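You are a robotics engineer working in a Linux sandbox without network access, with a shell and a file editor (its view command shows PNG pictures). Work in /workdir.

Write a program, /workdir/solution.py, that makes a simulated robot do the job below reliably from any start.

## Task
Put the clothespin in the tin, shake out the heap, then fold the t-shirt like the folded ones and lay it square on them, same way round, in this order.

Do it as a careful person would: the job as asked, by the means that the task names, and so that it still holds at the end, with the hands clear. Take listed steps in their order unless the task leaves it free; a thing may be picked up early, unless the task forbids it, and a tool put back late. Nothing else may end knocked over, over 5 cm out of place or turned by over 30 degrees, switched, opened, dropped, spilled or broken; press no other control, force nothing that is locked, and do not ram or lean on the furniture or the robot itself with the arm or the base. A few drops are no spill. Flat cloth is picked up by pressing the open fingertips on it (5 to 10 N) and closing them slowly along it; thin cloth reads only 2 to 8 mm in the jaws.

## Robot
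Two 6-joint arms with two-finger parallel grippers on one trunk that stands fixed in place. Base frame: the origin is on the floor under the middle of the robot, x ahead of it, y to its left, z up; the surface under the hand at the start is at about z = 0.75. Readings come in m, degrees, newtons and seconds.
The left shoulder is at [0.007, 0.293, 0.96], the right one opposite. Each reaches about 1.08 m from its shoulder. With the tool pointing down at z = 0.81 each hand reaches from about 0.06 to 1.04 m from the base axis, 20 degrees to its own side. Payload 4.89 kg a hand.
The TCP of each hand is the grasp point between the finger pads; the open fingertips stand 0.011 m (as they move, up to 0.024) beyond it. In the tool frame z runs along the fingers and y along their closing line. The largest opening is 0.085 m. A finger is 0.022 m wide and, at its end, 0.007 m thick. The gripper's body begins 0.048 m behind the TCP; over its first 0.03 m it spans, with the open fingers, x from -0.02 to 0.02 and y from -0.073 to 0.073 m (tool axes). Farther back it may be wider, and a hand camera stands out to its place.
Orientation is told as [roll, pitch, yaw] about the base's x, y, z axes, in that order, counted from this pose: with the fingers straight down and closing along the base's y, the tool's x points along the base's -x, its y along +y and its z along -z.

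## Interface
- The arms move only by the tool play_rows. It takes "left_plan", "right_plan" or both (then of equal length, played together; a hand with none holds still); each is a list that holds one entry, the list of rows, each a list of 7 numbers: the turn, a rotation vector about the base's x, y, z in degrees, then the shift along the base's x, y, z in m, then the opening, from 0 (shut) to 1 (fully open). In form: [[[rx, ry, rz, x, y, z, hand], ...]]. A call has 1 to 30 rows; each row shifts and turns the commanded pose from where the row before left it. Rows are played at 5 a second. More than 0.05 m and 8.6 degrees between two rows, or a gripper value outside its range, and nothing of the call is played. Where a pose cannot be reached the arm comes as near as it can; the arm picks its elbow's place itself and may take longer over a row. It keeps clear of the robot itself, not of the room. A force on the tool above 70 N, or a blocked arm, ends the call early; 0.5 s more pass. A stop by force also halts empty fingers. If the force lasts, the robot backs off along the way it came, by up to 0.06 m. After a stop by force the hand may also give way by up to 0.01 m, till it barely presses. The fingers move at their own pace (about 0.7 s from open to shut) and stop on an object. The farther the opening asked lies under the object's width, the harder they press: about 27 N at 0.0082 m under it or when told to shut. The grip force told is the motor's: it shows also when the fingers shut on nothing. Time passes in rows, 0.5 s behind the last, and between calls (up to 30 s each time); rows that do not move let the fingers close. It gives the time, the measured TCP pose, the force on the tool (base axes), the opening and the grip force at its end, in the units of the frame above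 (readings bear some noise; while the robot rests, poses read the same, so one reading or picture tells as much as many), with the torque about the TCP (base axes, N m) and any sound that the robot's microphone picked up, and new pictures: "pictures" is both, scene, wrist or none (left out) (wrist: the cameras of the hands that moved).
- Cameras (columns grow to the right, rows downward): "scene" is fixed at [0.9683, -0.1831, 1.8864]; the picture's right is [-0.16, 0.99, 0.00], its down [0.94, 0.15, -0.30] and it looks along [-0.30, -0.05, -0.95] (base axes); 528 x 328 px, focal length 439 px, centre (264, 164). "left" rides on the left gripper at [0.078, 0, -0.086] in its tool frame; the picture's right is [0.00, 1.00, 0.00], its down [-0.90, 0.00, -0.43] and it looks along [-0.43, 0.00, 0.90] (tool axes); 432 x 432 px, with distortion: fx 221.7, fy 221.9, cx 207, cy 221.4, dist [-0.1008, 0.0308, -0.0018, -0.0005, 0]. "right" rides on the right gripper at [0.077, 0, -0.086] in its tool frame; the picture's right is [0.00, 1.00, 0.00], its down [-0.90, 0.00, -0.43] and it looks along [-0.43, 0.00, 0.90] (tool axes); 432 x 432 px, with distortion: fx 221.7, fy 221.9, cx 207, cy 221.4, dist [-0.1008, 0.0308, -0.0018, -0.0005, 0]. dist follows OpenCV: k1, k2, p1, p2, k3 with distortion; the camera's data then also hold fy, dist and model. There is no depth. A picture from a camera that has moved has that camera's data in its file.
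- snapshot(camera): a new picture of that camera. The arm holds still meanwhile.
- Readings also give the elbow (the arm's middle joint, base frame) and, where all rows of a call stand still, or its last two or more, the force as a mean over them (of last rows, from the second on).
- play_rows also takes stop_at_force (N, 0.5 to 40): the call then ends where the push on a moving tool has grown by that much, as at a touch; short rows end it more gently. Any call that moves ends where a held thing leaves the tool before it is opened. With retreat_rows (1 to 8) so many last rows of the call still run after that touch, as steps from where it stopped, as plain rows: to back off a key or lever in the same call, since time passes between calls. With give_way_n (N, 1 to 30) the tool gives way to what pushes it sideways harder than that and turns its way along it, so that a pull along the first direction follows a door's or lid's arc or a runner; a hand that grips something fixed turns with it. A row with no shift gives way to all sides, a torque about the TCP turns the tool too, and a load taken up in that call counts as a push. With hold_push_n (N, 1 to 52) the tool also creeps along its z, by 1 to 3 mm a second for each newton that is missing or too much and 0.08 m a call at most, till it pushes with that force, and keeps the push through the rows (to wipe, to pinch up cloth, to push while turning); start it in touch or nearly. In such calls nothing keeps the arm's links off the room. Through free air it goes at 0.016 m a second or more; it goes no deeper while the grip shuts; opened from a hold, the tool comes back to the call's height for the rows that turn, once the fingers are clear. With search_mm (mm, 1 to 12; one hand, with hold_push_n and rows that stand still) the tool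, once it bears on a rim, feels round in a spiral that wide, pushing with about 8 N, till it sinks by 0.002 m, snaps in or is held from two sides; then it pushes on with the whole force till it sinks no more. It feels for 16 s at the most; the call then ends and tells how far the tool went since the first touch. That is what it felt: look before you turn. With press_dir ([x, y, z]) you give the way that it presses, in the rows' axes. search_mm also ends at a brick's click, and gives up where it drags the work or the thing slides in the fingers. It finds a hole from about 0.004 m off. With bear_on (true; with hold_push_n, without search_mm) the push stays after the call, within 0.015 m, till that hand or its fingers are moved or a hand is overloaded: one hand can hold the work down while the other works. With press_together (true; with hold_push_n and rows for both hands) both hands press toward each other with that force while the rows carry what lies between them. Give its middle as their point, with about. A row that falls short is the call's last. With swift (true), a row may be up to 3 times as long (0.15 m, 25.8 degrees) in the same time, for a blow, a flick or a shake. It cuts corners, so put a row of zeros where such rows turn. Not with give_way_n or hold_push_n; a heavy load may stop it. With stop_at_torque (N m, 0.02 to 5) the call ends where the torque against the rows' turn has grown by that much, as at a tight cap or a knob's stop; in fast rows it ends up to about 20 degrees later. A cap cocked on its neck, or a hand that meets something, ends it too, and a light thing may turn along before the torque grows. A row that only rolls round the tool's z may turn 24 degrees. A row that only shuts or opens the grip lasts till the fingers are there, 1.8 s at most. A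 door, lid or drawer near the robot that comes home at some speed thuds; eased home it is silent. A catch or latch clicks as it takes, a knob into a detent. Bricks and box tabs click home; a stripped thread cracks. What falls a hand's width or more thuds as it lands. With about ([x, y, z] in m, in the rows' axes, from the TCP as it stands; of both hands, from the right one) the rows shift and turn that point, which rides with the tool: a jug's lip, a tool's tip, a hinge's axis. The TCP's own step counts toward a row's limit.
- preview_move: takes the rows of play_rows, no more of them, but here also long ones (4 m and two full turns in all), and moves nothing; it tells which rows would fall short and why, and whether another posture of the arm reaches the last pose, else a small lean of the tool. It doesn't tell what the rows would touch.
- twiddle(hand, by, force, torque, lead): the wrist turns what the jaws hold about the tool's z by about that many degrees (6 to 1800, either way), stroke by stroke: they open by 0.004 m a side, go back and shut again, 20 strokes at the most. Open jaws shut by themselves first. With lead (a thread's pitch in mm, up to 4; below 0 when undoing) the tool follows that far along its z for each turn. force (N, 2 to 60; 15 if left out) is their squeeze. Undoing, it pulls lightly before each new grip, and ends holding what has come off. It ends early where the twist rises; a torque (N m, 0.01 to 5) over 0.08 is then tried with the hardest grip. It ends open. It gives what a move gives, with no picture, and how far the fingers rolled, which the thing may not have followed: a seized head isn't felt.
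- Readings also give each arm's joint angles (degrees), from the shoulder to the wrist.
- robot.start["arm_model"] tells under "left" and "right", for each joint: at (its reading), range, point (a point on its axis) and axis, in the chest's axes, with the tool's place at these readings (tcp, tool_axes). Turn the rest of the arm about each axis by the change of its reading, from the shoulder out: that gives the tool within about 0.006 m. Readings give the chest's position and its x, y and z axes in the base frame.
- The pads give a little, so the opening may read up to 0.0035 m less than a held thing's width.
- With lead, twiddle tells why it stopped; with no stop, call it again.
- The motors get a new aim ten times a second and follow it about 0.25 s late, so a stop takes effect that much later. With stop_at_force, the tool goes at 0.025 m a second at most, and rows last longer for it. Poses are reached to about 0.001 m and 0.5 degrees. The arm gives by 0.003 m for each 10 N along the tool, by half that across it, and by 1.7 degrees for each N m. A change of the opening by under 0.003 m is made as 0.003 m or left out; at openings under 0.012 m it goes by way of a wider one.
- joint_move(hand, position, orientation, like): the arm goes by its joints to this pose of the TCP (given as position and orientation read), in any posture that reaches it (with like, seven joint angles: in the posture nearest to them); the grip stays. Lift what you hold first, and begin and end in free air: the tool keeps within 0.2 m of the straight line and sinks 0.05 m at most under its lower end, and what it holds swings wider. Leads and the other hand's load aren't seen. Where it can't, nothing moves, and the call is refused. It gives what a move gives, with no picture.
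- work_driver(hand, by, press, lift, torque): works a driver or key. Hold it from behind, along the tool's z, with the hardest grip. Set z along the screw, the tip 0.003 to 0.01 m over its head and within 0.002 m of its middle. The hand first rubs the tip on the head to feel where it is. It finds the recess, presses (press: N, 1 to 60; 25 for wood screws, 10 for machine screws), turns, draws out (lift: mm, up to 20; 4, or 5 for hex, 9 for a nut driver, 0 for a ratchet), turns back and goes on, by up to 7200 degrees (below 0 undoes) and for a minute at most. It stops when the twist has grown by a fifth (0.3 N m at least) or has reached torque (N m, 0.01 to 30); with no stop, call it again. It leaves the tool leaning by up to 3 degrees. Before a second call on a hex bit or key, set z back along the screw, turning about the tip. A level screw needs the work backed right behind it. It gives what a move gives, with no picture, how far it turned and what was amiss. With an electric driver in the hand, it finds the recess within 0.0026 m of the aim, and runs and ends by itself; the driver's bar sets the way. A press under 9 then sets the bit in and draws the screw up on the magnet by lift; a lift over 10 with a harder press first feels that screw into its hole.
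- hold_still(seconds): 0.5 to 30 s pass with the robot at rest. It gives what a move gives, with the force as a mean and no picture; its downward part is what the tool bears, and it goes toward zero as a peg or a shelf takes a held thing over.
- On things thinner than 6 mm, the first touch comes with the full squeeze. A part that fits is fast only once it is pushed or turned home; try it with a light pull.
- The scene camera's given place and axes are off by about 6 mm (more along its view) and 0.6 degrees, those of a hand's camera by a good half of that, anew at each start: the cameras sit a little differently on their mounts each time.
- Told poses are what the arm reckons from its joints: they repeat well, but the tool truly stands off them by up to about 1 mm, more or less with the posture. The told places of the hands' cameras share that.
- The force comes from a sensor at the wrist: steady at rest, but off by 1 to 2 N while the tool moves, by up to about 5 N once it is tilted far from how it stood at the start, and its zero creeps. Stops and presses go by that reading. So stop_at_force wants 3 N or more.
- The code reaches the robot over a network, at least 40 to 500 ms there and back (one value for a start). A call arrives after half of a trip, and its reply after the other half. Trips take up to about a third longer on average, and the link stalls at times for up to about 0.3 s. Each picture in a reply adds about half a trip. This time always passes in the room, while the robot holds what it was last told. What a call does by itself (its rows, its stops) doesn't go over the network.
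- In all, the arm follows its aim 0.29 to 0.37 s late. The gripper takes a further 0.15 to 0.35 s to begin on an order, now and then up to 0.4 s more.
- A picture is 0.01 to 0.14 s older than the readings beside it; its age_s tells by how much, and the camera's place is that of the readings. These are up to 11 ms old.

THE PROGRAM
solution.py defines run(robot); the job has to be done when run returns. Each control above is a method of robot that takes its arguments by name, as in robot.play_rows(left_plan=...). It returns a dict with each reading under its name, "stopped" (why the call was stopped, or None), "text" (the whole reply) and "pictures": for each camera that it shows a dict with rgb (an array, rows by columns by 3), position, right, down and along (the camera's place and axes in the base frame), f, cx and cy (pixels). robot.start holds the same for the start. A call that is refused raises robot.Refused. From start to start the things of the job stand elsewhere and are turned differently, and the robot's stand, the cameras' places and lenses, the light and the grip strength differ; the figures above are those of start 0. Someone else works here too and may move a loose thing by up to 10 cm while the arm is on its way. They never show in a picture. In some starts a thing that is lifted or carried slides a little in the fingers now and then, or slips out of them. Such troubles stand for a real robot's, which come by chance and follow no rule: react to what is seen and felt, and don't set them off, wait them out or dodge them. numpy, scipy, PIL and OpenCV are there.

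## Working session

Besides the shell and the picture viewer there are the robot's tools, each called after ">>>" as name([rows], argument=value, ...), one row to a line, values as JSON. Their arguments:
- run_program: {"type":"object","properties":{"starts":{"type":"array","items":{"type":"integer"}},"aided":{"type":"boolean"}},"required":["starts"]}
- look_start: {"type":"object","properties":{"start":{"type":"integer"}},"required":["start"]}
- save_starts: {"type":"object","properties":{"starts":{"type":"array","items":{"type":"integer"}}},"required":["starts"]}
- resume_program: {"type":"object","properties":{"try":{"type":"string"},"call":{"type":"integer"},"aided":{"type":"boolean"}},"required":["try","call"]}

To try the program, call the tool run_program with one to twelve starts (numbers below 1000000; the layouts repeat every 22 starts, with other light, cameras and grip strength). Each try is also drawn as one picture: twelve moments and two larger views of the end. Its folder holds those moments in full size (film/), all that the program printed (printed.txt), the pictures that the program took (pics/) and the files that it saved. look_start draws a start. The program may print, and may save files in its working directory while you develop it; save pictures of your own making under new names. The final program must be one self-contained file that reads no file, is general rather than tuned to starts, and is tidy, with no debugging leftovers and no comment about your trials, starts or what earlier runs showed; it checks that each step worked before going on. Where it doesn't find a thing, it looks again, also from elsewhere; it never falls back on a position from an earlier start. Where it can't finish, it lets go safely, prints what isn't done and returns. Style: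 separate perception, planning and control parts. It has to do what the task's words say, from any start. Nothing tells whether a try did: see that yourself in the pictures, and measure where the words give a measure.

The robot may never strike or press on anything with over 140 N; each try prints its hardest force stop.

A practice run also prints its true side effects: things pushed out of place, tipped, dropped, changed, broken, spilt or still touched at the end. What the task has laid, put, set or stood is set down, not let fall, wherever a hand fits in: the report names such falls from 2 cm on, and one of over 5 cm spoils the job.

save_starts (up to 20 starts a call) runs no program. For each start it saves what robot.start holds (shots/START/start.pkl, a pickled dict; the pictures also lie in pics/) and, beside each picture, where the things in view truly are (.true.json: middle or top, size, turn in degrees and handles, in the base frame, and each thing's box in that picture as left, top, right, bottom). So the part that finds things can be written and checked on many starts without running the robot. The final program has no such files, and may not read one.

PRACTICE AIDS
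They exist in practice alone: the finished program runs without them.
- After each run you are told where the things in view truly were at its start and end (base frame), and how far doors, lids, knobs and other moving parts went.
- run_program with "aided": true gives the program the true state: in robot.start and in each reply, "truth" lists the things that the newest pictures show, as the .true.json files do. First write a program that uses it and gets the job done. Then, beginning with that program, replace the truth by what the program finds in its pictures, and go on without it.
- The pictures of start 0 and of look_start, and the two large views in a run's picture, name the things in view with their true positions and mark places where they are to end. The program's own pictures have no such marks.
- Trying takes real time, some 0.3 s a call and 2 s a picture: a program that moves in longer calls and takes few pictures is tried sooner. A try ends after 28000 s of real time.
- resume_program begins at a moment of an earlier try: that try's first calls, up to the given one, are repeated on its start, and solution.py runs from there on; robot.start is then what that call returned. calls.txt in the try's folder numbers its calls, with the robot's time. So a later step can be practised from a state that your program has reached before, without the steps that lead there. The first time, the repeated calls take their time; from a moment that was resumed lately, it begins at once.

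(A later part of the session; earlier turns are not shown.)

```bash
cd /workdir && sed -n 480,960p work/sol.py
```

```text
        rearmost = np.minimum(tcp[:, 0] - 0.04 * z[:, 0] - 0.05 * abs(y[:, 0]), wrist[:, 0] + 0.06)
        self.at_trunk = (rearmost < 0.18) & (abs(tcp[:, 1]) < 0.3)
        self.fits = ((stretch > 0.185) & (stretch < 0.81) & (shoulder > np.radians(-25))
                     & (distance(tcp[:, :2], base[:, :2]) > 0.24) & (abs(self.roll) < 168)
                     & (lowest > TABLE) & ~self.at_trunk)

    def balls(self):
        centres = [a + (b - a) * t for a, b, _, n in self.limbs for t in np.linspace(0, 1, n)]
        return np.stack(centres, 1), np.array([r for _, _, r, n in self.limbs for _ in range(n)])


def clearances(one, other):
    """The room between two arms at each of the postures that they go through together."""
    (a, radii_a), (b, radii_b) = one.balls, other.balls
    return (distance(a[:, :, None], b[:, None]) - radii_a[:, None] - radii_b).min((1, 2))


def eased(hand, poses):
    """The poses, leant outward or inward as little as brings them in reach; None if none does."""
    poses = np.array(poses, float)
    postures = Postures(hand, poses)
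    short = ~postures.fits
    if short.any():
        outward = poses[short, :2] - arm_base(hand)
        radius = np.linalg.norm(outward, axis=1, keepdims=True)
        utmost = outward / radius * np.where(radius > 0.55, 72, -45)
        utmost[postures.at_trunk[short]] = (-40, 0)
        shares = np.linspace(0, 1, 37)[:, None, None]
        trials = np.repeat(poses[None, short], len(shares), 0)
        trials[..., LEAN] += shares * (utmost - trials[..., LEAN])
        fits = Postures(hand, trials.reshape(-1, 7)).fits.reshape(len(shares), -1)
        if not fits.any(0).all():
            return None
        poses[short] = trials[fits.argmax(0), np.arange(short.sum())]
    return poses if (abs(np.diff(Postures(hand, poses).roll)) < 180).all() else None


def nudged(hand, poses):
    """The poses eased into reach, or as they are if that cannot be done."""
    within = eased(hand, poses)
    return np.array(poses) if within is None else within


def straight(start, end, count):
    return start + (end - start) * np.linspace(0, 1, count + 1)[1:, None]


def rest_pose(hand, clear_of=None):
    """A place to wait, out of the way of work at the given spot."""
    y = 0.4 if clear_of is None else np.clip(SIDE[hand] * clear_of[1] + 0.55, 0.3, 0.9)
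    return pose((0.52, SIDE[hand] * y), 0.3)


def plan_leg(now, goals):
    """Routes up, across and down to the goals, or None if the arms would be in each other's way."""
    routes = {}
    for hand, end in goals.items():
        start = now[hand]
        near = distance(start[:2], end[:2]) < 0.04
        first, last = (start, end) if near else (raised(start), raised(end))
        routes[hand] = eased(hand, np.vstack([start, first, straight(first, last, 16), end]))
        if routes[hand] is None:
            return None
    room = clearances(*(Postures(hand, routes.get(hand, now[hand][None])) for hand in SIDE))
    if room.min() < min(0.01, room[0] - 0.004, room[-1] - 0.004):
        return None
    return {hand: route[1:] for hand, route in routes.items()}


def plan_travel(now, goals):
    """Yields ways to the goals as lists of legs; a hand steps aside first where that is needed."""
    def stations(hand):
        aside = [rest_pose(hand, (0, SIDE[hand] * y)) for y in (-0.15, 0.25)]
        drawn = moved(raised(now[hand]), (0, 0.25 * SIDE[hand]))
        return [goals[hand], drawn, moved(drawn, up=0.15), *aside]

    queue = [(now, [])]
    for start, legs in queue:
        last = plan_leg(start, goals)
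        if last:
            yield legs + [last]
        for hand in SIDE if len(legs) < 3 else ():
            if not legs or hand not in legs[-1]:
                for station in stations(hand):
                    leg = plan_leg(start, {hand: station})
                    if leg:
                        queue.append(({**start, hand: leg[hand][-1]}, legs + [leg]))


def thinned(start, routes):
    """The routes without the poses that a swift row can skip."""
    last, keep = dict(start), []
    count = len(next(iter(routes.values())))
    for index in range(count):
        ahead = [abs(route[min(index + 1, count - 1)] - last[hand])
                 for hand, route in routes.items()]
        needed = index in (0, count - 2, count - 1) or any(
            np.linalg.norm(change[:3]) > 0.1 or np.linalg.norm(change[3:6]) > 20
            for change in ahead)
        if needed and any(abs(routes[hand][index] - last[hand]).max() > 1e-3 for hand in routes):
            keep.append(index)
            last = {hand: route[index] for hand, route in routes.items()}
    return {hand: route[keep or [-1]] for hand, route in routes.items()}


def plan_look(target, height):
    """A hand and a pose whose camera looks at the target from as nearly above as it reaches."""
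    options = []
    for hand in SIDE:
        outward = toward(heading(target - arm_base(hand)))
        shifts = np.arange(-0.3, 0.45, 0.02)
        poses = np.array([pose(target - shift * outward, height, 0, outward * np.degrees(
            np.arctan2(shift, height)) - [7, 0]) for shift in shifts])
        poses[:, :3] += tool_frames(poses)[1].apply([0, 0, tip_lead(OPEN)] - CAMERA)
        cost = abs(shifts) + 0.1 * distance(target, arm_base(hand))
        options += [(c, hand, p) for c, p, fits in zip(cost, poses, Postures(hand, poses).fits)
                    if fits]
    return min(options, key=lambda option: option[0])[1:] if options else None


def strain(hand, spots):
    """How awkward the spots are for a hand: too far, or too near a shoulder or the trunk."""
    own, other = distance(spots, arm_base(hand)), distance(spots, arm_base(OTHER[hand]))
    excesses = ((own - 0.9) / 0.1, (0.36 - own) / 0.06, (0.3 - other) / 0.06,
                (0.26 - spots[..., 0]) / 0.05)
    return sum(np.maximum(excess, 0) ** 3 for excess in excesses)


def pair_strain(axes, first, second):
    """The strain on two hands that work at the first and the second spots (s, v) together."""
    return np.minimum(*(np.max([strain(hand, axes.at(*spot)) for spot in first], 0)
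                        + np.max([strain(OTHER[hand], axes.at(*spot)) for spot in second], 0)
                        for hand in SIDE))


def cheapest(floorplan, costs):
    """Yields the sites of a {angle: cost at each spot} table, the cheapest first."""
    angles, costs = list(costs), np.array(list(costs.values()))
    while np.isfinite(costs.min()):
        turn, *spot = np.unravel_index(costs.argmin(), costs.shape)
        site = Axes(floorplan.xy[tuple(spot)], angles[turn])
        costs[turn][distance(floorplan.xy, site.origin) < 0.02] = np.inf
        yield site


def choose_sites(floorplan, half_outline, pairs, ahead):
    """Where to lay the hem: the outline on free table, and each pair of spots easy to reach."""
    outline = half_outline + [(s, -v) for s, v in reversed(half_outline)]
    return cheapest(floorplan, {
        ahead + turn: floorplan.overlap(outline, ahead + turn) / 0.0005 + (turn / 20) ** 2
        + sum(weight * pair_strain(Axes(floorplan.xy, ahead + turn), first, second)
              for weight, first, second in pairs)
        for turn in range(-30, 31, 5)})


# A grip: the inner finger stands at the point, which lies `depth` inside the cloth's edge; the
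# outer one starts beyond the edge, in the way of the heading, or turned from it by one of turns.
Grip = namedtuple("Grip", "point heading depth turns thickness", defaults=((0,), 0.0))
# A route: where the fingertips take the pinched cloth. Its yaws are headings of the grip, and
# `keeps` tells for each pose how much of the grip's turn is added to them. The lean that the
# hand has at the pinch falls off by the share `fade` from pose to pose.
Route = namedtuple("Route", "poses keeps fade", defaults=(1 / 6,))
Move = namedtuple("Move", "grip hover touch shut carry leave")

PINCH_LEANS = (0, 10, -10, 20, -20, 28, -28, 35, -35, 42, -42, 48, -48)


def waiting_pose(hand, move):
    """Where a hand waits while the other one makes the move."""
    return rest_pose(hand, max([move.hover, *move.carry], key=lambda p: SIDE[hand] * p[1]))


def leaving(carry, gap):
    """The fingers open while they draw on along the last step, so that the pinch falls flat."""
    way = toward(heading(carry[-1] - carry[-2]))
    return [moved(carry[-1], s * way, up, gap) for s, up in
            ((0.003, 0.002), (0.006, 0.003), (0.01, 0.004), (0.03, 0.035), (0.03, 0.1))]


def pinch_options(hand, grip, route):
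    """The ways in which a hand can pinch at the grip and follow the route, with their costs."""
    choices = sorted(((turn / 25) ** 2 + (lean / 25) ** 2 + 2 * (1 - slant), turn, lean, flip, slant)
                     for turn in grip.turns for lean in PINCH_LEANS for flip in (90, -90)
                     for slant in ((1, 0) if route.poses[:, LEAN].any() else (1,)))
    gap = grip.depth + 0.016
    for cost, turn, lean, flip, slant in choices:
        outward = grip.heading + turn
        yaw = unwound(hand, grip.point, outward + flip)
        height = grip.thickness + 0.011 * abs(np.sin(np.radians(lean)))
        shut = pose(grip.point, height, yaw, lean * toward(outward + 90), 0)
        touch = moved(shut, toward(outward) * gap / 2, gap=gap)
        if not Postures(hand, np.array([touch, shut])).fits.all():
            continue
        carry = route.poses.copy()
        carry[:, YAW] += yaw - outward + turn * route.keeps
        carry[:, LEAN] *= slant
        shares = np.maximum(1 - route.fade * np.arange(1, len(carry) + 1), 0)
        carry[:, LEAN] += np.outer(shares, shut[LEAN])
        leave = leaving(carry, grip.depth + 0.003)
        poses = eased(hand, [moved(touch, up=0.08), touch, shut, *carry, *leave])
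        if poses is not None:
            move = Move(grip, poses[0], touch, shut, poses[3:-len(leave)], poses[-len(leave):])
            cost += (distance(move.carry[:, LEAN], carry[:, LEAN]).max() / 50) ** 2
            yield cost, move, Postures(hand, poses)


def plan_pinches(tasks, orders=None, count=8, room=0.005):
    """Shares out one or two (grip, route) tasks; yields (cost, {hand: move}), the best first."""
    def shared(order):
        bias = sum(0.3 * distance(task[0].point, arm_base(h)) for h, task in zip(order, tasks))
        options = [list(itertools.islice(pinch_options(hand, *task), 30))
                   for hand, task in zip(order, tasks)]
        for choice in sorted(itertools.product(*options), key=lambda c: sum(o[0] for o in c)):
            costs, moves, postures = zip(*choice)
            if len(moves) == 1 or clearances(*postures).min() > room:
                yield bias + sum(costs), dict(zip(order, moves))

    orders = orders or itertools.permutations(SIDE, len(tasks))
    return itertools.islice(heapq.merge(*map(shared, orders), key=lambda plan: plan[0]), count)


def fold_route(grip, crease, landing):
    """An arc that takes the grip over to its mirror image; the crease's s points to the grip."""
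    radius, along = crease.local(grip.point)
    shares = np.linspace(0, 1, 7)[1:]
    poses = [pose(crease.at(radius * np.cos(np.pi * t), along),
                  0.004 + (landing - 0.004) * t + 0.75 * radius * np.sin(np.pi * t),
                  grip.heading, 30 * t * toward(crease.angle), 0) for t in shares]
    return Route(np.array(poses), 1 - 2 * shares)


def lay_route(grip, site, v, outward, profile, slack=0.0):
    """Up from the grip, then along the site through the profile's (s, height, lean)."""
    yaw = grip.heading + wrap(outward - grip.heading)
    poses = [pose(site.at(s, v), height, yaw, lean * toward(site.angle), 0)
             for s, height, lean in profile]
    poses[0][:2] = site.at(profile[0][0], v - np.sign(v) * slack / 2)
    lift = pose(grip.point, 0.06, grip.heading, gap=0)
    rise = straight(lift, poses[0], 4)[:3]
    rise[:, 2] += (poses[0][2] - lift[2]) * np.array([0.2, 0.25, 0.2])
    return Route(np.vstack([lift, rise, poses]), np.r_[1, 0.75, 0.5, 0.25, np.zeros(len(poses))])


HANG = 4    # the pose of a lay route at which the cloth hangs free

# The shirt is laid out twice. Hung from the sleeves and drawn forward, it shows its hem;
# hung from the hem and drawn back, it lies flat. Outlines and spots are (s, v) from the hem.
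SLEEVE_SPAN = 0.38
SLEEVE_PROFILE = [(0.0, 0.43, 0), (-0.1, 0.33, 0), (-0.09, 0.26, 0), (0.07, 0.07, 0),
                  (0.22, 0.02, 0)]
SLEEVE_OUTLINE = [(-0.08, 0.17), (0.1, 0.17), (0.16, 0.238), (0.24, 0.238)]
SLEEVE_SPOTS = [(1, [(-0.1, 0.2), (0.22, 0.2)], [(-0.1, -0.2), (0.22, -0.2)])]
FLAT_OUTLINE = [(-0.015, 0.09), (-0.005, 0.165), (0.23, 0.165), (0.29, 0.225), (0.34, 0.22),
                (0.42, 0.15)]
FLAT_SPOTS = [(1, [(0.03, 0.145), (0.4, 0.145)], [(0.03, -0.145), (0.4, -0.145)]),
              (0.3, [(0.03, 0.135)], [(0.31, 0.195), (0.31, -0.01)]),
              (0.3, [(0.03, -0.135)], [(0.31, -0.195), (0.31, 0.01)]),
              (2, [(0.39, 0.07), (-0.025, 0.07)], [(0.39, -0.07), (-0.025, -0.07)])]


def hem_profile(far):
    return [(0.3, 0.46, 0), (far, 0.42, 0), (0.33, 0.31, 0), (0.19, 0.17, 5), (0.1, 0.075, 15),
            (0.03, 0.014, 25)]


def corner_grip(points, corner, depth=0.036):
    outward = corner_heading(points, corner)
    return Grip(corner - depth * toward(outward), outward, depth, (0, 15, -15, 30, -30, 45, -45),
                0.002)


def plan_hang_by_ends(points, ends, floorplan):
    """Two ends of the cloth go up, and it is drawn out on the free part of the table."""
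    grips = [corner_grip(points, end) for end in sorted(ends, key=lambda end: -end[1])]
    slack = max(0.02, SLEEVE_SPAN - 0.04 - distance(grips[0].point, grips[1].point))
    for site in itertools.islice(choose_sites(floorplan, SLEEVE_OUTLINE, SLEEVE_SPOTS, 0), 8):
        tasks = [(grip, lay_route(grip, site, side * SLEEVE_SPAN / 2, site.angle + side * 90,
                                  SLEEVE_PROFILE, slack)) for grip, side in zip(grips, (1, -1))]
        yield from plan_pinches(tasks, [("left", "right")], 5)


def plan_tug(points, floorplan):
    """One hand pulls an end toward the free table, so that the other hand can get at it."""
    goal = next(choose_sites(floorplan, SLEEVE_OUTLINE, SLEEVE_SPOTS, 0)).at(0.05)
    grip = corner_grip(points, min(far_ends(points), key=lambda end: distance(end, goal)))
    way = toward(heading(goal - grip.point))
    poses = [pose(grip.point + s * way, 0.02, grip.heading, gap=0) for s in (0.02, 0.14, 0.27)]
    return plan_pinches([(grip, Route(np.array(poses), np.ones(3)))])


def suits_folding(site):
    """Whether both hands could do the cross fold there, with some room to spare."""
    strip = Box(site.at(0.215), site.angle, 0.43, 0.175)
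    return any(plan_cross_fold(strip.points(), strip, 0.235, 0.015))


def plan_hang_by_hem(hem, corners, face_up, floorplan):
    """The hem goes up by its corners, and the shirt is laid flat on its face."""
    grips = [Grip(corner + Axes(np.zeros(2), hem.angle).at(0.03, -side * 0.016), hem.angle + 180,
                  0.03, tuple(-side * turn for turn in (0, 15, 30, 45)))
             for corner, side in zip(corners, (1, -1))]
    half = distance(grips[0].point, grips[1].point) / 2
    sides = (-1, 1) if face_up else (1, -1)
    for ahead in (0, 180):
        order = [("left" if side * toward(ahead)[0] > 0 else "right") for side in sides]
        sites = itertools.islice(choose_sites(floorplan, FLAT_OUTLINE, FLAT_SPOTS, ahead), 100)
        for site in itertools.islice(filter(suits_folding, sites), 6):
            for far in (0.47, 0.44, 0.41, 0.38):
                outward = site.angle + (0 if face_up else 180)
                tasks = [(grip, lay_route(grip, site, side * half, outward, hem_profile(far), 0.02))
                         for grip, side in zip(grips, sides)]
                yield from plan_pinches(tasks, [order], 3)


def plan_side_fold(points, body, side, half_width):
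    """What lies beyond the half width on this side of the body's axes is turned in."""
    crease = Axes(body.at(0, side * half_width), body.angle + side * 90)
    flap = points[crease.local(points)[0] > 0.012]
    corner, cuff = (outermost(flap, crease.angle + side * turn) for turn in (60, -15))
    inward, up = -toward(crease.angle), toward(body.angle)
    grips = [Grip(corner + 0.027 * inward + 0.022 * up, crease.angle, 0.027,
                  tuple(side * turn for turn in (0, 15, 30, 45, -15))),
             Grip(cuff + 0.029 * inward, crease.angle, 0.029, (0, 15, -15, 30, -30))]
    if distance(corner, cuff) < 0.1 or crease.local(corner)[0] < 0.04:
        grips = grips[1:]
    tasks = [(grip, fold_route(grip, crease, 0.016)) for grip in grips]
    if len(tasks) > 1 and not ONE_HAND:
        yield from plan_pinches(tasks)
    yield from plan_pinches(tasks[:1])


def plan_cross_fold(points, strip, length, room=0.0):
    """The shoulders go over onto the hem, so that the chest lies on top at this length."""
    crease = Axes(strip.axes.at(strip.length / 2 - length - 0.008), strip.angle)
    s, v = strip.axes.local(points)
    edges = edges_across(s, v, [strip.length / 2 - 0.045])[::-1, 0]

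    def task(side, edge):
        across = side * (min(side * edge, strip.width / 2) - 0.022)
        top = s[abs(v - across) < 0.006].max()
        grip = Grip(strip.axes.at(top - 0.028, across), strip.angle, 0.028,
                    tuple(side * turn for turn in (0, 15, 30, 45, 60)), 0.002)
        return grip, fold_route(grip, crease, 0.022)

    return plan_pinches(list(map(task, (1, -1), edges)), count=12, room=room)


def plan_twist(packet, goal):
    """A hand and the poses in which its open fingertips turn the packet round to the goal."""
    turn = 1.04 * wrap(goal.angle - packet.angle)
    options = []
    for hand, flip, by in itertools.product(SIDE, (90, -90), (turn, turn - np.sign(turn) * 374)):
        yaw = unwound(hand, packet.centre, packet.angle + flip)
        start, end = pose(packet.centre, 0, yaw, gap=0.08), pose(goal.centre, 0, yaw + by, gap=0.08)
        poses = np.vstack([start, straight(start, end, 6)])
        poses[1:, :2] = np.vstack([straight(start, end, 4), end, end])[:, :2]
        postures = Postures(hand, poses)
        if postures.fits.all() and (abs(np.diff(postures.roll)) < 180).all():
            cost = (abs(by) / 90 + abs(postures.roll).max() / 200
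                    + 2 * distance(goal.centre, arm_base(hand)))
            options.append((cost, hand, poses))
    if not options:
        raise Trouble("no hand can turn the folded shirt")
    return min(options, key=lambda option: option[0])[1:]


# The packet is peeled up by its fold and brushed down on the pile: (s, height, lean) of the grips.
PEEL_PROFILE = [(0.0, 0.04, 5), (0.02, 0.1, 8), (0.07, 0.18, 8), (0.1, 0.27, 8)]
STACK_PROFILE = [(0.19, 0.228, 8), (0.19, 0.2, 8), (0.12, 0.15, 8), (0.045, 0.07, 10),
                 (0, 0.02, 25)]
ONE_HAND = False


def plan_stacking(packet, level, pile, top, room=0.0):
    """The hands lift the packet by the corners of its fold and lay it on the pile, collar first."""
    depth = 0.035
    source = Axes(packet.axes.at(depth - packet.length / 2), packet.angle)
    target = Axes(pile.axes.at(depth - 0.007 - packet.length / 2),
                  packet.angle + wrap(pile.angle - packet.angle))

    def task(side):
        v = side * (packet.width / 2 - 0.025)
        grip = Grip(source.at(0, v), source.angle + 180, depth,
                    (0, -20 * side), level + 0.004)
        up, down = ([pose(axes.at(s, v), base + height, axes.angle + 180,
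                          lean * toward(axes.angle), 0) for s, height, lean in profile]
                    for axes, base, profile in ((source, level, PEEL_PROFILE),
                                                (target, top, STACK_PROFILE)))
        poses = np.vstack([up, straight(up[-1], down[0], 3), down[1:]])
        return grip, Route(poses, np.ones(len(poses)), 0)

    return plan_pinches([task(1), task(-1)], [("left", "right")], 12, room)


def choose_stacking(floorplan, packet, pile, top, room):
    """Where the packet and the pile should lie side by side, so that both hands reach them."""
    def suits(source, level, target):
        return any(all(distance(move.carry[:, LEAN], 0).max() < 45 for move in moves.values())
                   for _, moves in plan_stacking(source, level, target, top, room))

    side = np.sign(pile.axes.local(packet.centre)[1])
    ring = [0.14 * toward(angle) for angle in range(0, 360, 30)]
    cost = (floorplan.overlap(ring, 0) / 0.0005 + (distance(floorplan.xy, packet.centre) / 0.1) ** 2
            + 3 * pair_strain(Axes(floorplan.xy, pile.angle), [(-0.12, 0.07), (0, 0.07)],
                              [(-0.12, -0.07), (0, -0.07)]))
    aside = side * pile.axes.local(floorplan.xy)[1]
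    for shift, angle in itertools.product(np.arange(0, 0.45, 0.04), (pile.angle, 0)):
        drawn = pile._replace(centre=Axes(pile.centre, angle).at(0, side * shift))
        costs = {pile.angle: np.where(aside > max(shift + 0.24, 0.28), cost, np.inf)}
        for site in itertools.islice(cheapest(floorplan, costs), 12 * suits(drawn, top, drawn)):
            turned = packet._replace(centre=site.origin, angle=site.angle)
            if suits(turned, 0, drawn):
                return turned, drawn
    raise Trouble("there is no place where both hands reach the shirt and the pile")


def plan_push(pile, goal):
    """A hand and the poses in which its open fingers push the pile's side till it is at the goal."""
    face = goal.angle + 90 * np.sign(goal.axes.local(2 * goal.centre - pile.centre)[1])
    way, flank = toward(face), pile.width / 2 + 0.01
    hands = sorted(SIDE, key=lambda hand: distance(pile.centre + goal.centre, 2 * arm_base(hand)))
    for hand, lean, flip in itertools.product(hands, (25, 15), (0, 180)):
        start = pose(pile.centre - (flank + 0.025) * way, 0.01,
                     unwound(hand, pile.centre, face + flip), lean * way)
        end = moved(start, goal.centre - pile.centre + 0.025 * way)
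        poses = eased(hand, [moved(start, -0.02 * way, 0.1), start, *straight(start, end, 4),
                             moved(end, -0.025 * way), moved(end, -0.04 * way, 0.1)])
        if poses is not None:
            return hand, poses
    raise Trouble("no hand can push the pile")


def plan_peg(peg, tin):
    """A hand, its pose round the peg, and its pose with the peg lying along the tin."""
    options = []
    for hand, flip, lean in itertools.product(SIDE, (0, 180), (0, 10, -10, 20, -20, 30, -30)):
        yaw = unwound(hand, peg.centre, peg.angle + flip)
        turn = wrap(tin.angle - yaw, 180)
        for twist in (turn, turn - np.sign(turn) * 180):
            take = pose(peg.centre, 0.003 + 0.011 * abs(np.sin(np.radians(lean))), yaw,
                        lean * toward(yaw), 0.05)
            put = pose(tin.centre, take[2] - TABLE + 0.006, yaw + twist,
                       lean * toward(yaw + twist), 0)
            path = np.vstack([take, straight(moved(take, up=0.06), moved(put, up=0.06), 4), put])
            postures = Postures(hand, path)
            if postures.fits.all() and (abs(np.diff(postures.roll)) < 180).all():
                cost = abs(lean) / 10 + abs(twist) / 90 + distance(tin.centre, arm_base(hand))
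                options.append((cost + abs(yaw) / 200, hand, take, put))
    if not options:
        raise Trouble("no hand reaches both the clothespin and the tin")
    return min(options, key=lambda option: option[0])[1:]


# ------------------------------------------------------------------------------------- control

GIVE = 0.00043    # how far a hand that presses on the table gives for each newton
FLAP = [(0.07, 0), (0.07, 0), (-0.07, 0), (-0.07, 0)] * 3 + [(0, 0)] * 5
BOUNCE = [(0, -0.09), (0, -0.09), (0, 0), (0, 0)] * 2


class Arms:
    """Plays routes on the robot and keeps track of where the hands were sent."""

    def __init__(self, robot):
        self.robot = robot
        self.reply = robot.start
        self.sent = {hand: self.measured(hand, self.opening(hand)) for hand in SIDE}

    def opening(self, hand):
        return min(self.reply[hand + "_opening"], OPEN)

    def force(self, hand):
        return np.array(self.reply[hand + "_force"])

    def measured(self, hand, gap):
        turn = Rotation.from_euler("xyz", self.reply[hand + "_orientation"], degrees=True)
        along = turn.apply([0, 0, -1])
        lean = toward(heading(along)) * np.degrees(np.arccos(np.clip(-along[2], -1, 1)))
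        level = Rotation.from_rotvec([-lean[1], lean[0], 0], degrees=True) * turn
        tip = self.reply[hand + "_position"] + along * tip_lead(gap)
```

```bash
cd /workdir && sed -n 960,1500p work/sol.py
```

```text
        tip = self.reply[hand + "_position"] + along * tip_lead(gap)
        yaw = unwound(hand, tip[:2], heading(level.apply([1, 0, 0])))
        return np.r_[tip, yaw, lean, gap]

    def view(self, hand):
        picture = self.robot.snapshot(camera=hand)["pictures"][hand]
        return View(picture, self.opening(hand))

    def rows(self, routes, step, turn):
        """Each hand's poses from where it was sent, cut into steps, and the rows between them."""
        paths = {hand: [self.sent[hand]] for hand in routes}
        for stage in zip(*routes.values()):
            changes = [abs(end - paths[hand][-1]) for hand, end in zip(routes, stage)]
            angle = max(np.linalg.norm(change[3:6]) for change in changes)
            shift = max(np.linalg.norm(change[:3]) + 0.2 * change[GAP] for change in changes)
            count = max(1, int(np.ceil(max(angle / turn, (shift + 0.0004 * angle) / step))))
            for hand, end in zip(routes, stage):
                paths[hand].extend(straight(paths[hand][-1], end, count))
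        rows = {}
        for hand, path in paths.items():
            path = np.array(path)
            tcp, turns = tool_frames(path)
            rows[hand] = np.c_[(turns[1:] * turns[:-1].inv()).as_rotvec(degrees=True),
                               np.diff(tcp, axis=0), np.clip(path[1:, GAP] / OPEN, 0, 1)]
        return paths, rows

    def previews_well(self, routes):
        """Whether the robot's own preview finds every pose of the routes in reach."""
        rows = self.rows(routes, 1.0, 150)[1]
        plans = {hand + "_plan": [hand_rows[:30].tolist()] for hand, hand_rows in rows.items()}
        return "fall short" not in self.robot.preview_move(**plans)["text"]

    def first_in_reach(self, plans):
        """The moves of the first plan that previews well, or None."""
        for _, moves in plans:
            routes = {hand: [rest_pose(hand), move.hover, move.shut, *move.carry, *move.leave[-2:]]
                      for hand, move in moves.items()}
            for hand, route in list(routes.items()):
                away = waiting_pose(OTHER[hand], moves[hand])
                routes.setdefault(OTHER[hand], [rest_pose(OTHER[hand])] + [away] * len(route[1:]))
            if self.previews_well(routes):
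                return moves
        return None

    def follow(self, routes, step=0.045, turn=8.0, **options):
        """Takes the hands through their poses together; tells whether they got to the end."""
        paths, rows = self.rows(routes, step, turn)
        if step > 0.05:
            options["swift"] = True
        for first in range(0, max(map(len, rows.values())), 30):
            plans = {hand + "_plan": [r[first:first + 30].tolist()] for hand, r in rows.items()}
            self.reply = self.robot.play_rows(**plans, pictures="none", **options)
            arrived = not self.reply["stopped"]
            for hand, path in paths.items():
                aim = path[min(first + 30, len(path) - 1)]
                now = self.measured(hand, aim[GAP])
                arrived &= distance(now[:3], aim[:3]) < 0.015
                pressing = arrived and self.force(hand)[2] > 2.5
                self.sent[hand] = aim if pressing else now
            if not arrived:
                return False
        return True

    def draw(self, routes, step=0.045):
        """Follows the routes to their ends, even if something slips from the fingers on the way."""
        for _ in range(4):
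            if self.follow(routes, step):
                return
            if "left the tool" not in (self.reply["stopped"] or ""):
                break
            misses = sum(distance(np.array(route)[:, :3], self.sent[hand][:3])
                         for hand, route in routes.items())
            routes = {hand: route[misses.argmin():] for hand, route in routes.items()}
        raise Trouble("the hands were held up")

    def travel(self, goals):
        """Takes both empty hands through free air to their goals."""
        for _ in range(3):
            for legs in itertools.islice(plan_travel(self.sent, goals), 12):
                now, routes = dict(self.sent), {hand: [] for hand in SIDE}
                for leg in legs:
                    leg = thinned(now, leg)
                    count = max(map(len, leg.values()))
                    for hand in SIDE:
                        routes[hand].extend(leg.get(hand, [now[hand]] * count))
                        now[hand] = routes[hand][-1]
                if self.previews_well(routes):
                    if self.follow(routes, 0.12, 22):
                        return
                    break
        raise Trouble("the hands cannot get there")

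    def approach(self, hand, goal):
        self.travel({hand: goal, OTHER[hand]: rest_pose(OTHER[hand], goal)})

    def look(self, target, height):
        plan = plan_look(target, height)
        if not plan:
            raise Trouble("no camera gets a view of the spot")
        hand, goal = plan
        self.travel({hand: goal, OTHER[hand]: rest_pose(OTHER[hand], target)})
        return self.view(hand)

    def feel_height(self, spot):
        """Touches down on the spot and gives its height over the table."""
        poses = np.array([pose(spot, height) for height in (0.11, 0)])
        hand = min(SIDE, key=lambda hand: (eased(hand, poses) is None,
                                           distance(spot, arm_base(hand))))
        above, below = nudged(hand, poses)
        self.approach(hand, above)
        self.follow({hand: [below]}, stop_at_force=4)
        height = self.measured(hand, OPEN)[2] - TABLE
        self.draw({hand: [above]})
        return height

    def slide(self, hand, poses):
        """Presses the open fingertips on the cloth and takes it along through the poses."""
        self.approach(hand, moved(poses[0], up=0.08))
        self.draw({hand: [moved(poses[0], up=up) for up in (0.02, 0.008, 0.002)]})
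        up = 0.002 + np.clip((self.force(hand)[2] - 10) * GIVE, -0.006, 0.015)
        self.draw({hand: moved(poses, up=up)})
        self.draw({hand: [moved(self.sent[hand], up=0.08)]})

    def push(self, hand, poses):
        """Comes down with care at the second pose, then goes through the others."""
        self.approach(hand, poses[0])
        if not self.follow({hand: poses[1:2]}, stop_at_force=6):
            raise Trouble("there is no room for the fingers beside the pile")
        self.draw({hand: poses[2:]}, 0.025)

    def holds(self, hand):
        return self.sent[hand][GAP] == 0 and self.opening(hand) > 0.0009

    def pinch(self, moves, least=0.0012):
        """Presses the open fingertips on the cloth and sweeps the outer one in."""
        goals = {hand: move.hover for hand, move in moves.items()}
        for hand, move in moves.items():
            goals.setdefault(OTHER[hand], waiting_pose(OTHER[hand], move))
        self.travel(goals)
        if not all(shows_edge(self.view(hand), move.grip) for hand, move in moves.items()):
            raise Trouble("the cloth is no longer where it was")
        empty = dict(moves)
        for attempt in range(3):
            inward = {hand: -0.004 * attempt * toward(move.grip.heading)
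                      for hand, move in empty.items()}
            self.draw({hand: [moved(move.touch, inward[hand], up) for up in (0.015, 0.005, 0)]
                       for hand, move in empty.items()})
            routes = {}
            for hand, move in empty.items():
                up = np.clip((self.force(hand)[2] - 6.5 - 2 * attempt) * GIVE, -0.003, 0.01)
                routes[hand] = straight(moved(move.touch, inward[hand], up),
                                        moved(move.shut, inward[hand], up + 0.001), 3)
            self.draw(routes)
            empty = {hand: move for hand, move in empty.items()
                     if self.opening(hand) < (0.0012 if attempt else least)}
            if not empty:
                return
            self.draw({hand: [moved(move.touch, inward[hand], up) for up in (0.008, 0.02)]
                       for hand, move in empty.items()})
        raise Trouble("the fingers do not get hold of the cloth")

    def carry(self, routes, step=0.04):
        if not self.follow(routes, step) or not all(map(self.holds, routes)):
            raise Trouble("the load slipped or the hands were held up")

    def pull_taut(self):
        """Parts the hands till the cloth between them pulls, then eases off; gives the span."""
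        way = toward(heading(self.sent["left"] - self.sent["right"]))
        more = (0.52 - distance(self.sent["left"][:2], self.sent["right"][:2])) / 2
        self.follow({hand: [moved(self.sent[hand], SIDE[hand] * more * way)] for hand in SIDE},
                    stop_at_force=3)
        self.draw({hand: [moved(self.sent[hand], -SIDE[hand] * 0.01 * way)] for hand in SIDE})
        return distance(self.sent["left"][:2], self.sent["right"][:2])

    def shake(self, strokes):
        """Shakes the hanging cloth; the strokes are (forward, upward) from where the hands are."""
        way = toward(heading(self.sent["left"] - self.sent["right"]) - 90)
        self.follow({hand: nudged(hand, [moved(self.sent[hand], s * way, up) for s, up in strokes])
                     for hand in SIDE}, 0.145, 22)

    def let_go(self):
        """Sets down whatever the hands hold and lifts them clear."""
        full = list(filter(self.holds, SIDE))
        if full:
            self.follow({hand: [moved(self.sent[hand], up=TABLE + 0.015 - self.sent[hand][2])]
                         for hand in full}, stop_at_force=6)
        self.follow({hand: [moved(self.sent[hand], up=0.003, gap=0.04)] * 2
                     + [raised(self.sent[hand], 0.04)] for hand in SIDE})


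# ----------------------------------------------------------------------------------------- job

class Job:
    LOOKOUTS = [(0.6, 0.0), (0.6, -0.45), (0.6, 0.45), (0.4, -0.3), (0.4, 0.6), (0.85, -0.3),
                (0.85, 0.3), (0.7, -0.75), (0.7, 0.75), (0.4, 0.1)]

    def __init__(self, robot):
        self.arms = Arms(robot)
        self.views = [View(picture, self.arms.opening(camera) if camera in SIDE else None)
                      for camera, picture in robot.start["pictures"].items()]
        self.pile = self.pile_home = self.pile_top = self.floorplan = self.shirt_at = None
        self.hangs = []

    def locate(self, name, finder, height, near=None, colour=None):
        """Finds a thing and measures it from above; gives what was found and that view."""
        def middle(found):
            return found.centre if isinstance(found, Box) else found.mean(0)

        def sightings():
            if near is not None:
                yield near
            recent = self.views[:-7:-1]
            lookouts = ([self.look(np.array(spot), 0.55)] for spot in self.LOOKOUTS)
            for views in itertools.chain([recent], lookouts):
                for view in views:
                    found = finder(view, view.middle(), 0.7)
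                    if found is not None:
                        yield middle(found)
                for view in views if colour else ():
                    yield from (spot for spot in glimpses(view, *colour)
                                if all(distance(spot, other) > 0.1 for other in tried))

        tried = []
        for spot in sightings():
            tried.append(spot)
            for rise in (0, 0.1):
                if not plan_look(spot, height + rise):
                    break
                view = self.look(spot, height + rise)
                found = finder(view, spot, 0.42)
                if found is not None and (rise or distance(middle(found), spot) < 0.08):
                    return found, view
                spot = spot if found is None else middle(found)
        raise Trouble(name + " is nowhere to be seen")

    def look(self, spot, height):
        self.views.append(self.arms.look(spot, height))
        return self.views[-1]

    def see_peg(self, near=None):
        return self.locate("the clothespin", find_peg, 0.33, near)[0]

    def see_tin(self, near=None):
        return self.locate("the tin", find_tin, 0.33, near, (Chart.tin, 0.003))

    def see_pile(self, near=None):
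        return self.locate("the pile", find_pile, 0.38, near, (Chart.pile, 0.012))[0]

    def see_shirt(self, height=0.52, level=0.002):
        points, view = self.locate("the t-shirt", functools.partial(find_shirt, height=level),
                                   height, self.shirt_at, (Chart.shirt, 0.01))
        self.shirt_at = points.mean(0)
        return points, view

    def attempt(self, step, tries):
        """Repeats a step till it gives a result; after trouble the hands let go first."""
        reason = "it does not work out"
        for _ in range(tries):
            try:
                result = step()
                if result:
                    return result
            except (Trouble, self.arms.robot.Refused) as trouble:
                print("trouble:", trouble)
                reason = trouble
                self.arms.let_go()
        raise Trouble(reason)

    def put_peg_in_tin(self):
        arms = self.arms
        tin, view = self.see_tin()
        if shows_peg_in(view, tin):
            return True
        peg = self.see_peg()
        for _ in range(4):
            hand, take, put = plan_peg(peg, tin)
            arms.approach(hand, moved(take, up=0.09, gap=OPEN))
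            expected, peg = peg, find_peg(arms.view(hand), peg.centre, 0.2)
            if peg is None:
                peg = self.see_peg(expected.centre)
            elif distance(peg.centre, expected.centre) < 0.015:
                break
        else:
            raise Trouble("the clothespin does not stay in its place")
        take[:2] = peg.centre
        arms.follow({hand: [moved(take, up=0.025)]})
        arms.follow({hand: [take]}, stop_at_force=8)
        arms.follow({hand: [moved(take, gap=0)]})
        if not 0.01 < arms.opening(hand) < 0.025:
            raise Trouble("the fingers missed the clothespin")
        arms.carry({hand: nudged(hand, [moved(take, up=0.055, gap=0), moved(put, up=0.2)])})
        tin = find_tin(arms.view(hand), tin.centre, 0.25) or tin
        put[:2] = tin.centre
        put[YAW] += wrap(tin.angle - put[YAW], 180)
        arms.carry({hand: [moved(put, up=0.06), moved(put, up=0.035)]})
        arms.follow({hand: [moved(put, up=-0.002)]}, stop_at_force=5)
        arms.follow({hand: [moved(arms.sent[hand], gap=0.032)]})
        arms.follow({hand: [moved(put, up=0.08, gap=0.032)]})
        tin, view = self.see_tin(tin.centre)
        return shows_peg_in(view, tin)

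    def survey(self):
        """Measures the pile and maps the free table between it and the heap."""
        first = len(self.views)
        self.pile = self.pile_home = self.see_pile()
        self.pile_top = self.arms.feel_height(self.pile.centre)
        print("pile", self.pile, self.pile_top)
        self.see_shirt(0.45)
        between = self.shirt_at + np.outer((0.6, 0.3), self.pile.centre - self.shirt_at)
        for spot in between:
            self.look(spot + (0.2, 0), 0.5)
        self.floorplan = Floorplan(self.views[first:], between.mean(0))

    def hang_and_lay(self, moves, strokes):
        """Lifts the cloth, shakes it out and draws it down on the table."""
        arms = self.arms
        arms.pinch(moves, 0.0018)
        arms.draw({hand: move.carry[:HANG + 1] for hand, move in moves.items()}, 0.04)
        left, right = (moves[hand].carry[-1, :2] for hand in SIDE)
        taut = 0
        if all(map(arms.holds, SIDE)):
            taut = arms.pull_taut() - distance(left, right)
        if all(map(arms.holds, SIDE)):
            arms.shake(strokes)

        def parted(hand, poses, wider):
            shift = np.multiply.outer(toward(heading(left - right)), SIDE[hand] * wider / 2)
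            return nudged(hand, poses + np.pad(shift.T, ((0, 0), (0, 5))))

        lays = {hand: move.carry[HANG + 1:] for hand, move in moves.items()}
        wider = np.full(len(lays["left"]), taut if all(map(arms.holds, SIDE)) else -0.1)
        wider[-1] = min(wider[-1], 0.03)
        self.shirt_at = np.mean([lay[[-3, -1], :2] for lay in lays.values()], (0, 1))
        arms.draw({hand: parted(hand, lay, wider) for hand, lay in lays.items()}, 0.048)
        arms.draw({hand: parted(hand, move.leave, wider[-1:]) for hand, move in moves.items()})

    def move_cloth(self, plans):
        moves = self.arms.first_in_reach(plans)
        if not moves:
            raise Trouble("the hands do not reach the cloth")
        self.arms.pinch(moves)
        self.arms.draw({hand: move.carry for hand, move in moves.items()}, 0.035)
        self.arms.draw({hand: move.leave for hand, move in moves.items()})

    def open_out(self):
        """Gives the shirt's box and points if it lies flat on its face; else works toward that."""
        points, view = self.see_shirt()
        found = find_hem(points)
        print("area", area(points), "hem", found and found[0])
        if found and (self.hangs[-1:] != ["hem"] or area(points) > 0.112):
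            hem, *corners = found
            body = fit_box(points, hem.angle, (0.08, 0.52))
            face_up = area(points) > 0.112 and find_print(view, points) is not None
            again = self.hangs.count("hem")
            print("body", body, area(points) / body.length / body.width, face_up)
            if not face_up and lies_flat(points, body, max(0.99 - 0.01 * again, 0.95)):
                return body, points
            kind, strokes = "hem", FLAP + BOUNCE if again % 2 else BOUNCE
            plans = plan_hang_by_hem(hem, corners, face_up, self.floorplan)
        else:
            ends, again = far_ends(points), self.hangs.count("ends")
            if again >= 2:
                ends[again % 2] = third_end(points, ends)
            kind, strokes = "ends", FLAP
            plans = plan_hang_by_ends(points, ends, self.floorplan)
        moves = self.arms.first_in_reach(plans)
        if moves:
            self.hangs.append(kind)
            self.hang_and_lay(moves, strokes)
        else:
            self.move_cloth(plan_tug(points, self.floorplan))
        return None

    def fold_side(self, body, points, side):
        """Turns in one side with its sleeve; gives the points that the shirt covers then."""
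        half_width = self.pile.width / 2 - 0.01
        for tolerance in (0.014, 0.014, 0.018, 0.022):
            self.move_cloth(plan_side_fold(points, body.axes, side, half_width))
            points, _ = self.see_shirt(level=0.008)
            bulge = np.percentile(side * body.axes.local(points)[1], 99.7) - half_width
            print("bulge", bulge)
            if bulge < tolerance:
                return points
        raise Trouble("a side does not stay folded")

    def fold(self):
        body, points = self.attempt(self.open_out, 12)
        self.hangs = []
        for side in (1, -1):
            points = self.fold_side(body, points, side)
        strip = fit_box(points, body.angle)
        print("strip", strip, area(points) / strip.length / strip.width)
        if abs(strip.width - self.pile.width) > 0.025 or strip.length < body.length - 0.03:
            raise Trouble("the sides are not folded straight")
        self.move_cloth(plan_cross_fold(points, strip, self.pile.length - 0.003))
        self.shirt_at = strip.axes.at(-0.12)

    def see_packet(self, level=0.0):
        """Measures the folded shirt, which has to be neat and to lie chest up."""
        points, view = self.see_shirt(0.4, level + 0.018)
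        chest = find_print(view, points)
        packet = None if chest is None else fit_packet(points, chest)
        if packet:
            print("packet", packet, area(points) / packet.length / packet.width,
                  np.percentile(packet.beyond(points), 99.9))
        if not packet or not is_neat(points, packet, self.pile):
            raise Trouble("the t-shirt is not folded neatly")
        return packet

    def shift_pile(self, goal):
        self.arms.push(*plan_push(self.pile, goal))
        self.pile = goal

    def line_up(self):
        """Turns the packet and draws the pile nearer till both hands can stack; gives the moves."""
        for room in (0.008, 0.008, 0.016, 0.024, 0.024):
            packet = self.see_packet()
            pile = self.pile = self.see_pile(self.pile.centre)
            print("pile", pile)
            if abs(wrap(packet.angle - pile.angle)) < 15:
                moves = self.arms.first_in_reach(plan_stacking(packet, 0, pile, self.pile_top))
                if moves:
                    return moves
            turned, drawn = choose_stacking(self.floorplan, packet, pile, self.pile_top, room)
            if misfit(packet, turned) > 0.015:
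                self.shirt_at = turned.centre
                self.arms.slide(*plan_twist(packet, turned))
            if misfit(pile, drawn) > 0.015:
                self.shift_pile(drawn)
        raise Trouble("the hands do not reach both the t-shirt and the pile")

    def transfer(self, moves):
        """Lifts the packet onto the pile; if it slips, it is laid back on the table instead."""
        arms = self.arms
        arms.pinch(moves, 0.003)
        lifted = len(PEEL_PROFILE) + 2
        try:
            arms.carry({hand: move.carry[:lifted] for hand, move in moves.items()}, 0.03)
        except Trouble:
            arms.draw({hand: move.carry[len(PEEL_PROFILE) - 1::-1] for hand, move in moves.items()})
            raise
        self.shirt_at = self.pile.centre
        arms.draw({hand: move.carry[lifted:] for hand, move in moves.items()}, 0.03)
        arms.draw({hand: move.leave for hand, move in moves.items()})

    def fold_and_stack(self):
        self.fold()
        self.transfer(self.line_up())
        packet = self.see_packet(self.pile_top)
        print("misfit", misfit(packet, self.pile))
        return True

    def tidy_up(self):
        """Pushes the pile back to its place and takes the hands clear."""
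        if self.pile and misfit(self.pile, self.pile_home) > 0.03:
            self.shift_pile(self.pile_home)
            self.shirt_at = self.pile.centre
            self.see_packet(self.pile_top)
        self.arms.travel({hand: rest_pose(hand) for hand in SIDE})


def run(robot):
    job = Job(robot)
    job.attempt(job.put_peg_in_tin, 4)
    job.survey()
    job.attempt(job.fold_and_stack, 1)
    job.tidy_up()
```

```bash
cd /workdir/work && cat harness.py exp.py wrap_exp.py wrap_sol.py ed.py q.sh pk.py seq.py; cat queue.txt; ls ../runs | tail -8
```

```text
import sys, time, os, traceback, builtins, re, shutil
import numpy as np
import sol
np.set_printoptions(suppress=True,precision=3,linewidth=200)
def log(*a):
    with open('log.txt','a') as f: builtins.print(*a,file=f)
def start_no():
    m=re.search(r'start(\d+)',os.getcwd()); return int(m.group(1)) if m else -1
class Proxy:
    def __init__(s,r): s._r=r; s._n=0; s.start=r.start; s.Refused=r.Refused; s._t0=time.time(); s.truth={}; s._seen={}
    def __getattr__(s,name):
        f=getattr(s._r,name)
        def call(**kw):
            t=time.time(); s._n+=1
            who='<'.join(fr.name for fr in traceback.extract_stack()[::-1][1:5] if fr.name not in('follow','<genexpr>','<lambda>','attempt','sightings'))
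            try: r=f(**kw)
            except s.Refused as e: log('#%d REFUSED'%s._n,who,e); raise
            if name=='play_rows':
                hs=[h for h in('left','right') if h+'_plan' in kw]
                log('#%d %.1f w%.0f n%d'%(s._n,r['t'],time.time()-t,len(kw[hs[0]+'_plan'][0])),who,*['%s %s %s F%s o%.4f'%(h[0].upper(),np.round(r[h+'_position'],3).tolist(),np.round(r[h+'_orientation']).astype(int).tolist(),r[h+'_force'],r[h+'_opening']) for h in hs],'STOP '+r['stopped'] if r['stopped'] else '')
                for l in r['text'].split('\n'):
                    if (':' not in l[:28] or 'reach' in l or l.startswith('sound')) and 'allow a turn' not in l and l.strip(): log('      >',l[:230])
            elif name=='preview_move': log('#%d preview w%.1f'%(s._n,time.time()-t),r['text'][:600].replace('\n',' | '))
            else: log('#%d'%s._n,name,kw,who)
            for x in r.get('truth') or []:
                k=x['name']
                if k=='folded t-shirt' and x['centre'][2]<0.77: k='lower'
                s.truth[k]=x
                if k=='blue t-shirt': d=(x['own_corners'],'neck',x['neck'],'open',x['lies_open'],'top',x['top_z'],'box',x['corners'])
                elif k in('clothespin','tin','folded t-shirt','lower'): d=(x['centre'],x['yaw'])
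                else: continue
                if s._seen.get(k)!=d: s._seen[k]=d; log('      T',k,*d)
            return r
        return call
def launch(robot,fn):
    shutil.copy('/workdir/work/sol.py','sol_copy.txt'); sol.print=lambda *a: log('  *',*a)
    p=Proxy(robot); log(time.ctime())
    try:
        for k,v in eval(open('/workdir/work/variants.txt').read()).get(start_no(),{}).items(): setattr(sol,k,v); log('  * set',k,v)
    except FileNotFoundError: pass
    try: fn(p)
    except Exception: log(traceback.format_exc())
    log('END',time.ctime(),'wall %.0f'%(time.time()-p._t0))
import sol, numpy as np, os, json, fcntl, cv2
from sol import *
def take():
    with open('/workdir/work/queue.txt','r+') as f:
        fcntl.flock(f,fcntl.LOCK_EX); L=f.read().strip().split('\n'); f.seek(0); f.truncate(); f.write('\n'.join(L[1:])+'\n')
    return L[0]
shots=[]
def keep(im): shots.append(cv2.resize(im[:,:,::-1],(432,432))); cv2.imwrite('shots.png',np.hstack(shots))
def snap(arms,cam): keep(arms.robot.snapshot(camera=cam)['pictures'][cam]['rgb'])
def watch(arms,target,z,frm,hand='left'):
    opts=[]
    for a in range(-60,61,10):
      for lean in(80,70,60,50):
        for d in(0.25,0.3,0.2,0.36):
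          for yo in(0,180,90,-90):
            way=toward(frm+a); xy=target+d*way
            p=pose(xy,z-TABLE+d/np.tan(np.radians(lean)),unwound(hand,xy,frm+a+yo),-way*lean,OPEN)
            opts.append((abs(a)/30+(80-lean)/20+abs(d-0.25)*10+abs(yo)/200,p))
    for c,p in sorted(opts,key=lambda o:o[0]):
        if not Postures(hand,p[None]).fits[0]: continue
        r=plan_leg(arms.sent,{hand:p})
        if r: arms.follow(thinned(arms.sent,r),0.12,22); return
def j141(job):
    job.pile=Box(np.array([0.502,-0.068]),6,0.212,0.175); job.pile_top=0.040; job.shirt_at=np.array([0.542,0.273])
    return Box(np.array([0.542,0.273]),190.7,0.218,0.195)
def st(job,packet,**k):
    for n,v in k.items(): setattr(sol,n,v)
    job.stack(packet,Axes(packet.centre,packet.angle).at(-0.09))
    for v in job.views[-3:]: keep(v.picture['rgb'])
def run(robot):
    line=take(); sol.print('variant',line); job=Job(robot); arms=job.arms
    eval(line)
def st2(job,packet,pile,**k):
    for n,v in k.items(): setattr(sol,n,v)
    job.move_cloth(plan_stacking(packet,pile,job.pile_top),0.03)
    job.shirt_at=pile.centre; job.see_packet(pile.angle,job.pile_top); keep(job.views[-1].picture['rgb'])
def k141(job):
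    j141(job); return Box(np.array([0.641,0.29]),9.04,0.221,0.191), Box(np.array([0.501,-0.068]),5.94,0.214,0.177)
def press_slide(job,hand,a,b,top,yaw,force=10,step=0.045):
    arms=job.arms
    poses=np.array([pose(a,top,yaw,gap=0.08),pose(b,top,yaw,gap=0.08)])
    arms.travel({hand: moved(poses[0], up=0.08),OTHER[hand]: rest_pose(OTHER[hand], poses[0])})
    arms.follow({hand: [moved(poses[0], up=up) for up in (0.02, 0.008, 0.002)]})
    up = 0.002 + np.clip((arms.force(hand)[2] - force) * GIVE, -0.012, 0.015)
    arms.follow({hand: moved(poses, up=up)},step)
    arms.follow({hand: [moved(arms.sent[hand], up=0.08)]})
def push(job,hand,box,way,dist,step=0.03,half=None):
    arms=job.arms; w=toward(way); half=half or box.width/2+0.007
    yaw=unwound(hand,box.centre,way+180)      # camera behind
    if abs(wrap(yaw))>120: yaw=unwound(hand,box.centre,way)
    a=pose(box.centre-(half+0.011+0.02)*w,0.008,yaw,10*w,gap=OPEN); b=moved(a,(dist+0.02)*w)
    a,b=nudged(hand,[a,b])
    arms.travel({hand: moved(a, up=0.1),OTHER[hand]: rest_pose(OTHER[hand], a)})
    arms.follow({hand:[moved(a,up=0.03),a]}); arms.follow({hand:[b]},step); arms.follow({hand:[moved(b,-0.02*w),moved(b,-0.02*w,0.1)]})
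def pilemove(job,mode):
    pile=job.see_pile(); sol.print('pile',pile); keep(job.views[-1].picture['rgb'])
    for sg in (1,-1):
        if mode=='press': press_slide(job,'right',pile.centre,pile.centre+sg*np.array([0.0,0.25]),0.042,0)
        else: push(job,'right',pile,pile.angle+sg*90,0.25)
        pile=job.see_pile(pile.centre+sg*np.array([0,0.25])); sol.print('pile',pile); keep(job.views[-1].picture['rgb'])
import sys; sys.path.insert(0,'/workdir/work')
import harness, exp
def run(robot): harness.launch(robot, exp.run)
import sys; sys.path.insert(0,'/workdir/work')
import harness, sol
def run(robot): harness.launch(robot, sol.run)
class Ed:
    def __init__(s,p='/workdir/work/sol.py'): s.p=p; s.s=open(p).read()
    def rep(s,a,b,n=1):
        assert s.s.count(a)>=1 and (n==0 or s.s.count(a)==n),(a,s.s.count(a))
        s.s=s.s.replace(a,b)
    def between(s,a,b,new):
        assert s.s.count(a)==1,(a,s.s.count(a))
        i=s.s.index(a); j=s.s.index(b,i) if b else len(s.s); s.s=s.s[:i]+new+s.s[j:]
    def save(s): open(s.p,'w').write(s.s)
#!/bin/bash
for d in "$@"; do for f in /workdir/runs/$d*/log.txt; do echo "== $(basename $(dirname $f))"; grep -v '^#\|^      T\|^  File\|^    [ a-z~^]*[a-z~^]\|^Traceback\|^Fri\|^Sat\|^$' $f | sed 's/np.float64//g; s/array//g; s/\(\.[0-9][0-9][0-9]\)[0-9]*/\1/g' | cut -c1-170; grep 'STOP' $f | grep -v 'pull_taut\|feel_h\|put_peg' | cut -c1-220; done; done
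"pk.py run...: every packet look, zoomed"
import sys,glob,re; sys.path.insert(0,'/workdir/work')
from geo import *; from montage import montage; import sol
ims=[];lab=[]
for a in sys.argv[1:]:
    a,*rg=a.split(':'); d=glob.glob('/workdir/runs/'+a+'*')[0]; lines=open(d+'/log.txt').read().split('\n'); L=[]
    snaps=[i for i,l in enumerate(lines) if 'snapshot' in l and l.startswith('#')]
    fs=[f for f in sorted(glob.glob(d+'/pics/*.png')) if '/000_' not in f][-len(snaps):]
    high=False
    for i,l in enumerate(lines):
        if 'transfer' in l: high=True
        if l.startswith('  * area'): high=False
        if l.startswith('  * packet') or l.startswith('  * strip'):
            k=max(j for j,s in enumerate(snaps) if s<i); c=np.array([float(x) for x in re.search(r'\[(.*?)\]',l).group(1).split(',')])
            st='strip' in l
            im=ortho(load_pic(fs[k]),c,0.24 if st else 0.15,0.0016 if st else 0.001,0.75+(0.06 if high else 0.018))[:,:,::-1].copy(); im=np.clip(im*(200/np.percentile(im,90)),0,255).astype(np.uint8)
            L.append((cv2.resize(im,(260,260)),'%s %s'%(d[-3:],lines[snaps[k]].split()[0])))
    L=L[slice(*[int(x) if x else None for x in rg])] if rg else L
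    ims+=[x[0] for x in L]; lab+=[x[1] for x in L]
cv2.imwrite('/workdir/work/o.png',montage(ims,min(5,len(ims)),1,lab))
"seq.py run [first last]: the shirt as seen in each look"
import sys,glob,re; sys.path.insert(0,'/workdir/work')
from geo import *; from montage import montage; import sol
ims=[];lab=[]
half=0.3
for a in sys.argv[1:]:
    a,*rg=a.split(':'); d=glob.glob('/workdir/runs/'+a+'*')[0]; L=[]
    snaps=[l for l in open(d+'/log.txt') if 'snapshot' in l]
    fs=[f for f in sorted(glob.glob(d+'/pics/*.png')) if '/000_' not in f]
    for f,l in zip(fs[-len(snaps):],snaps):
        if 'locate' not in l: continue
        p=load_pic(f)
        try: v=sol.View(p,0.085)
        except Exception: continue
        al=p['along']; c=(p['position']+al*(0.75-p['position'][2])/al[2])[:2]-(0.13,0)
        pts=sol.find_shirt(v,c,0.45)
        if pts is None or np.linalg.norm(pts.mean(0)-c)>0.25: continue
        c=np.round((pts.min(0)+pts.max(0))/2,2)
        L.append((ortho(p,c,half,0.002,0.755)[:,:,::-1].copy(),'%s %s %.2f %.2f'%(d[-3:],l.split()[0],*c)))
    L=L[slice(*[int(x) if x else None for x in rg])] if rg else L
    ims+=[x[0] for x in L]; lab+=[x[1] for x in L]
cv2.imwrite('/workdir/work/o.png',montage(ims,5,1,lab))

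040_start0
040_start1
041_start174
041_start176
041_start177
041_start179
041_start184
041_start187
```

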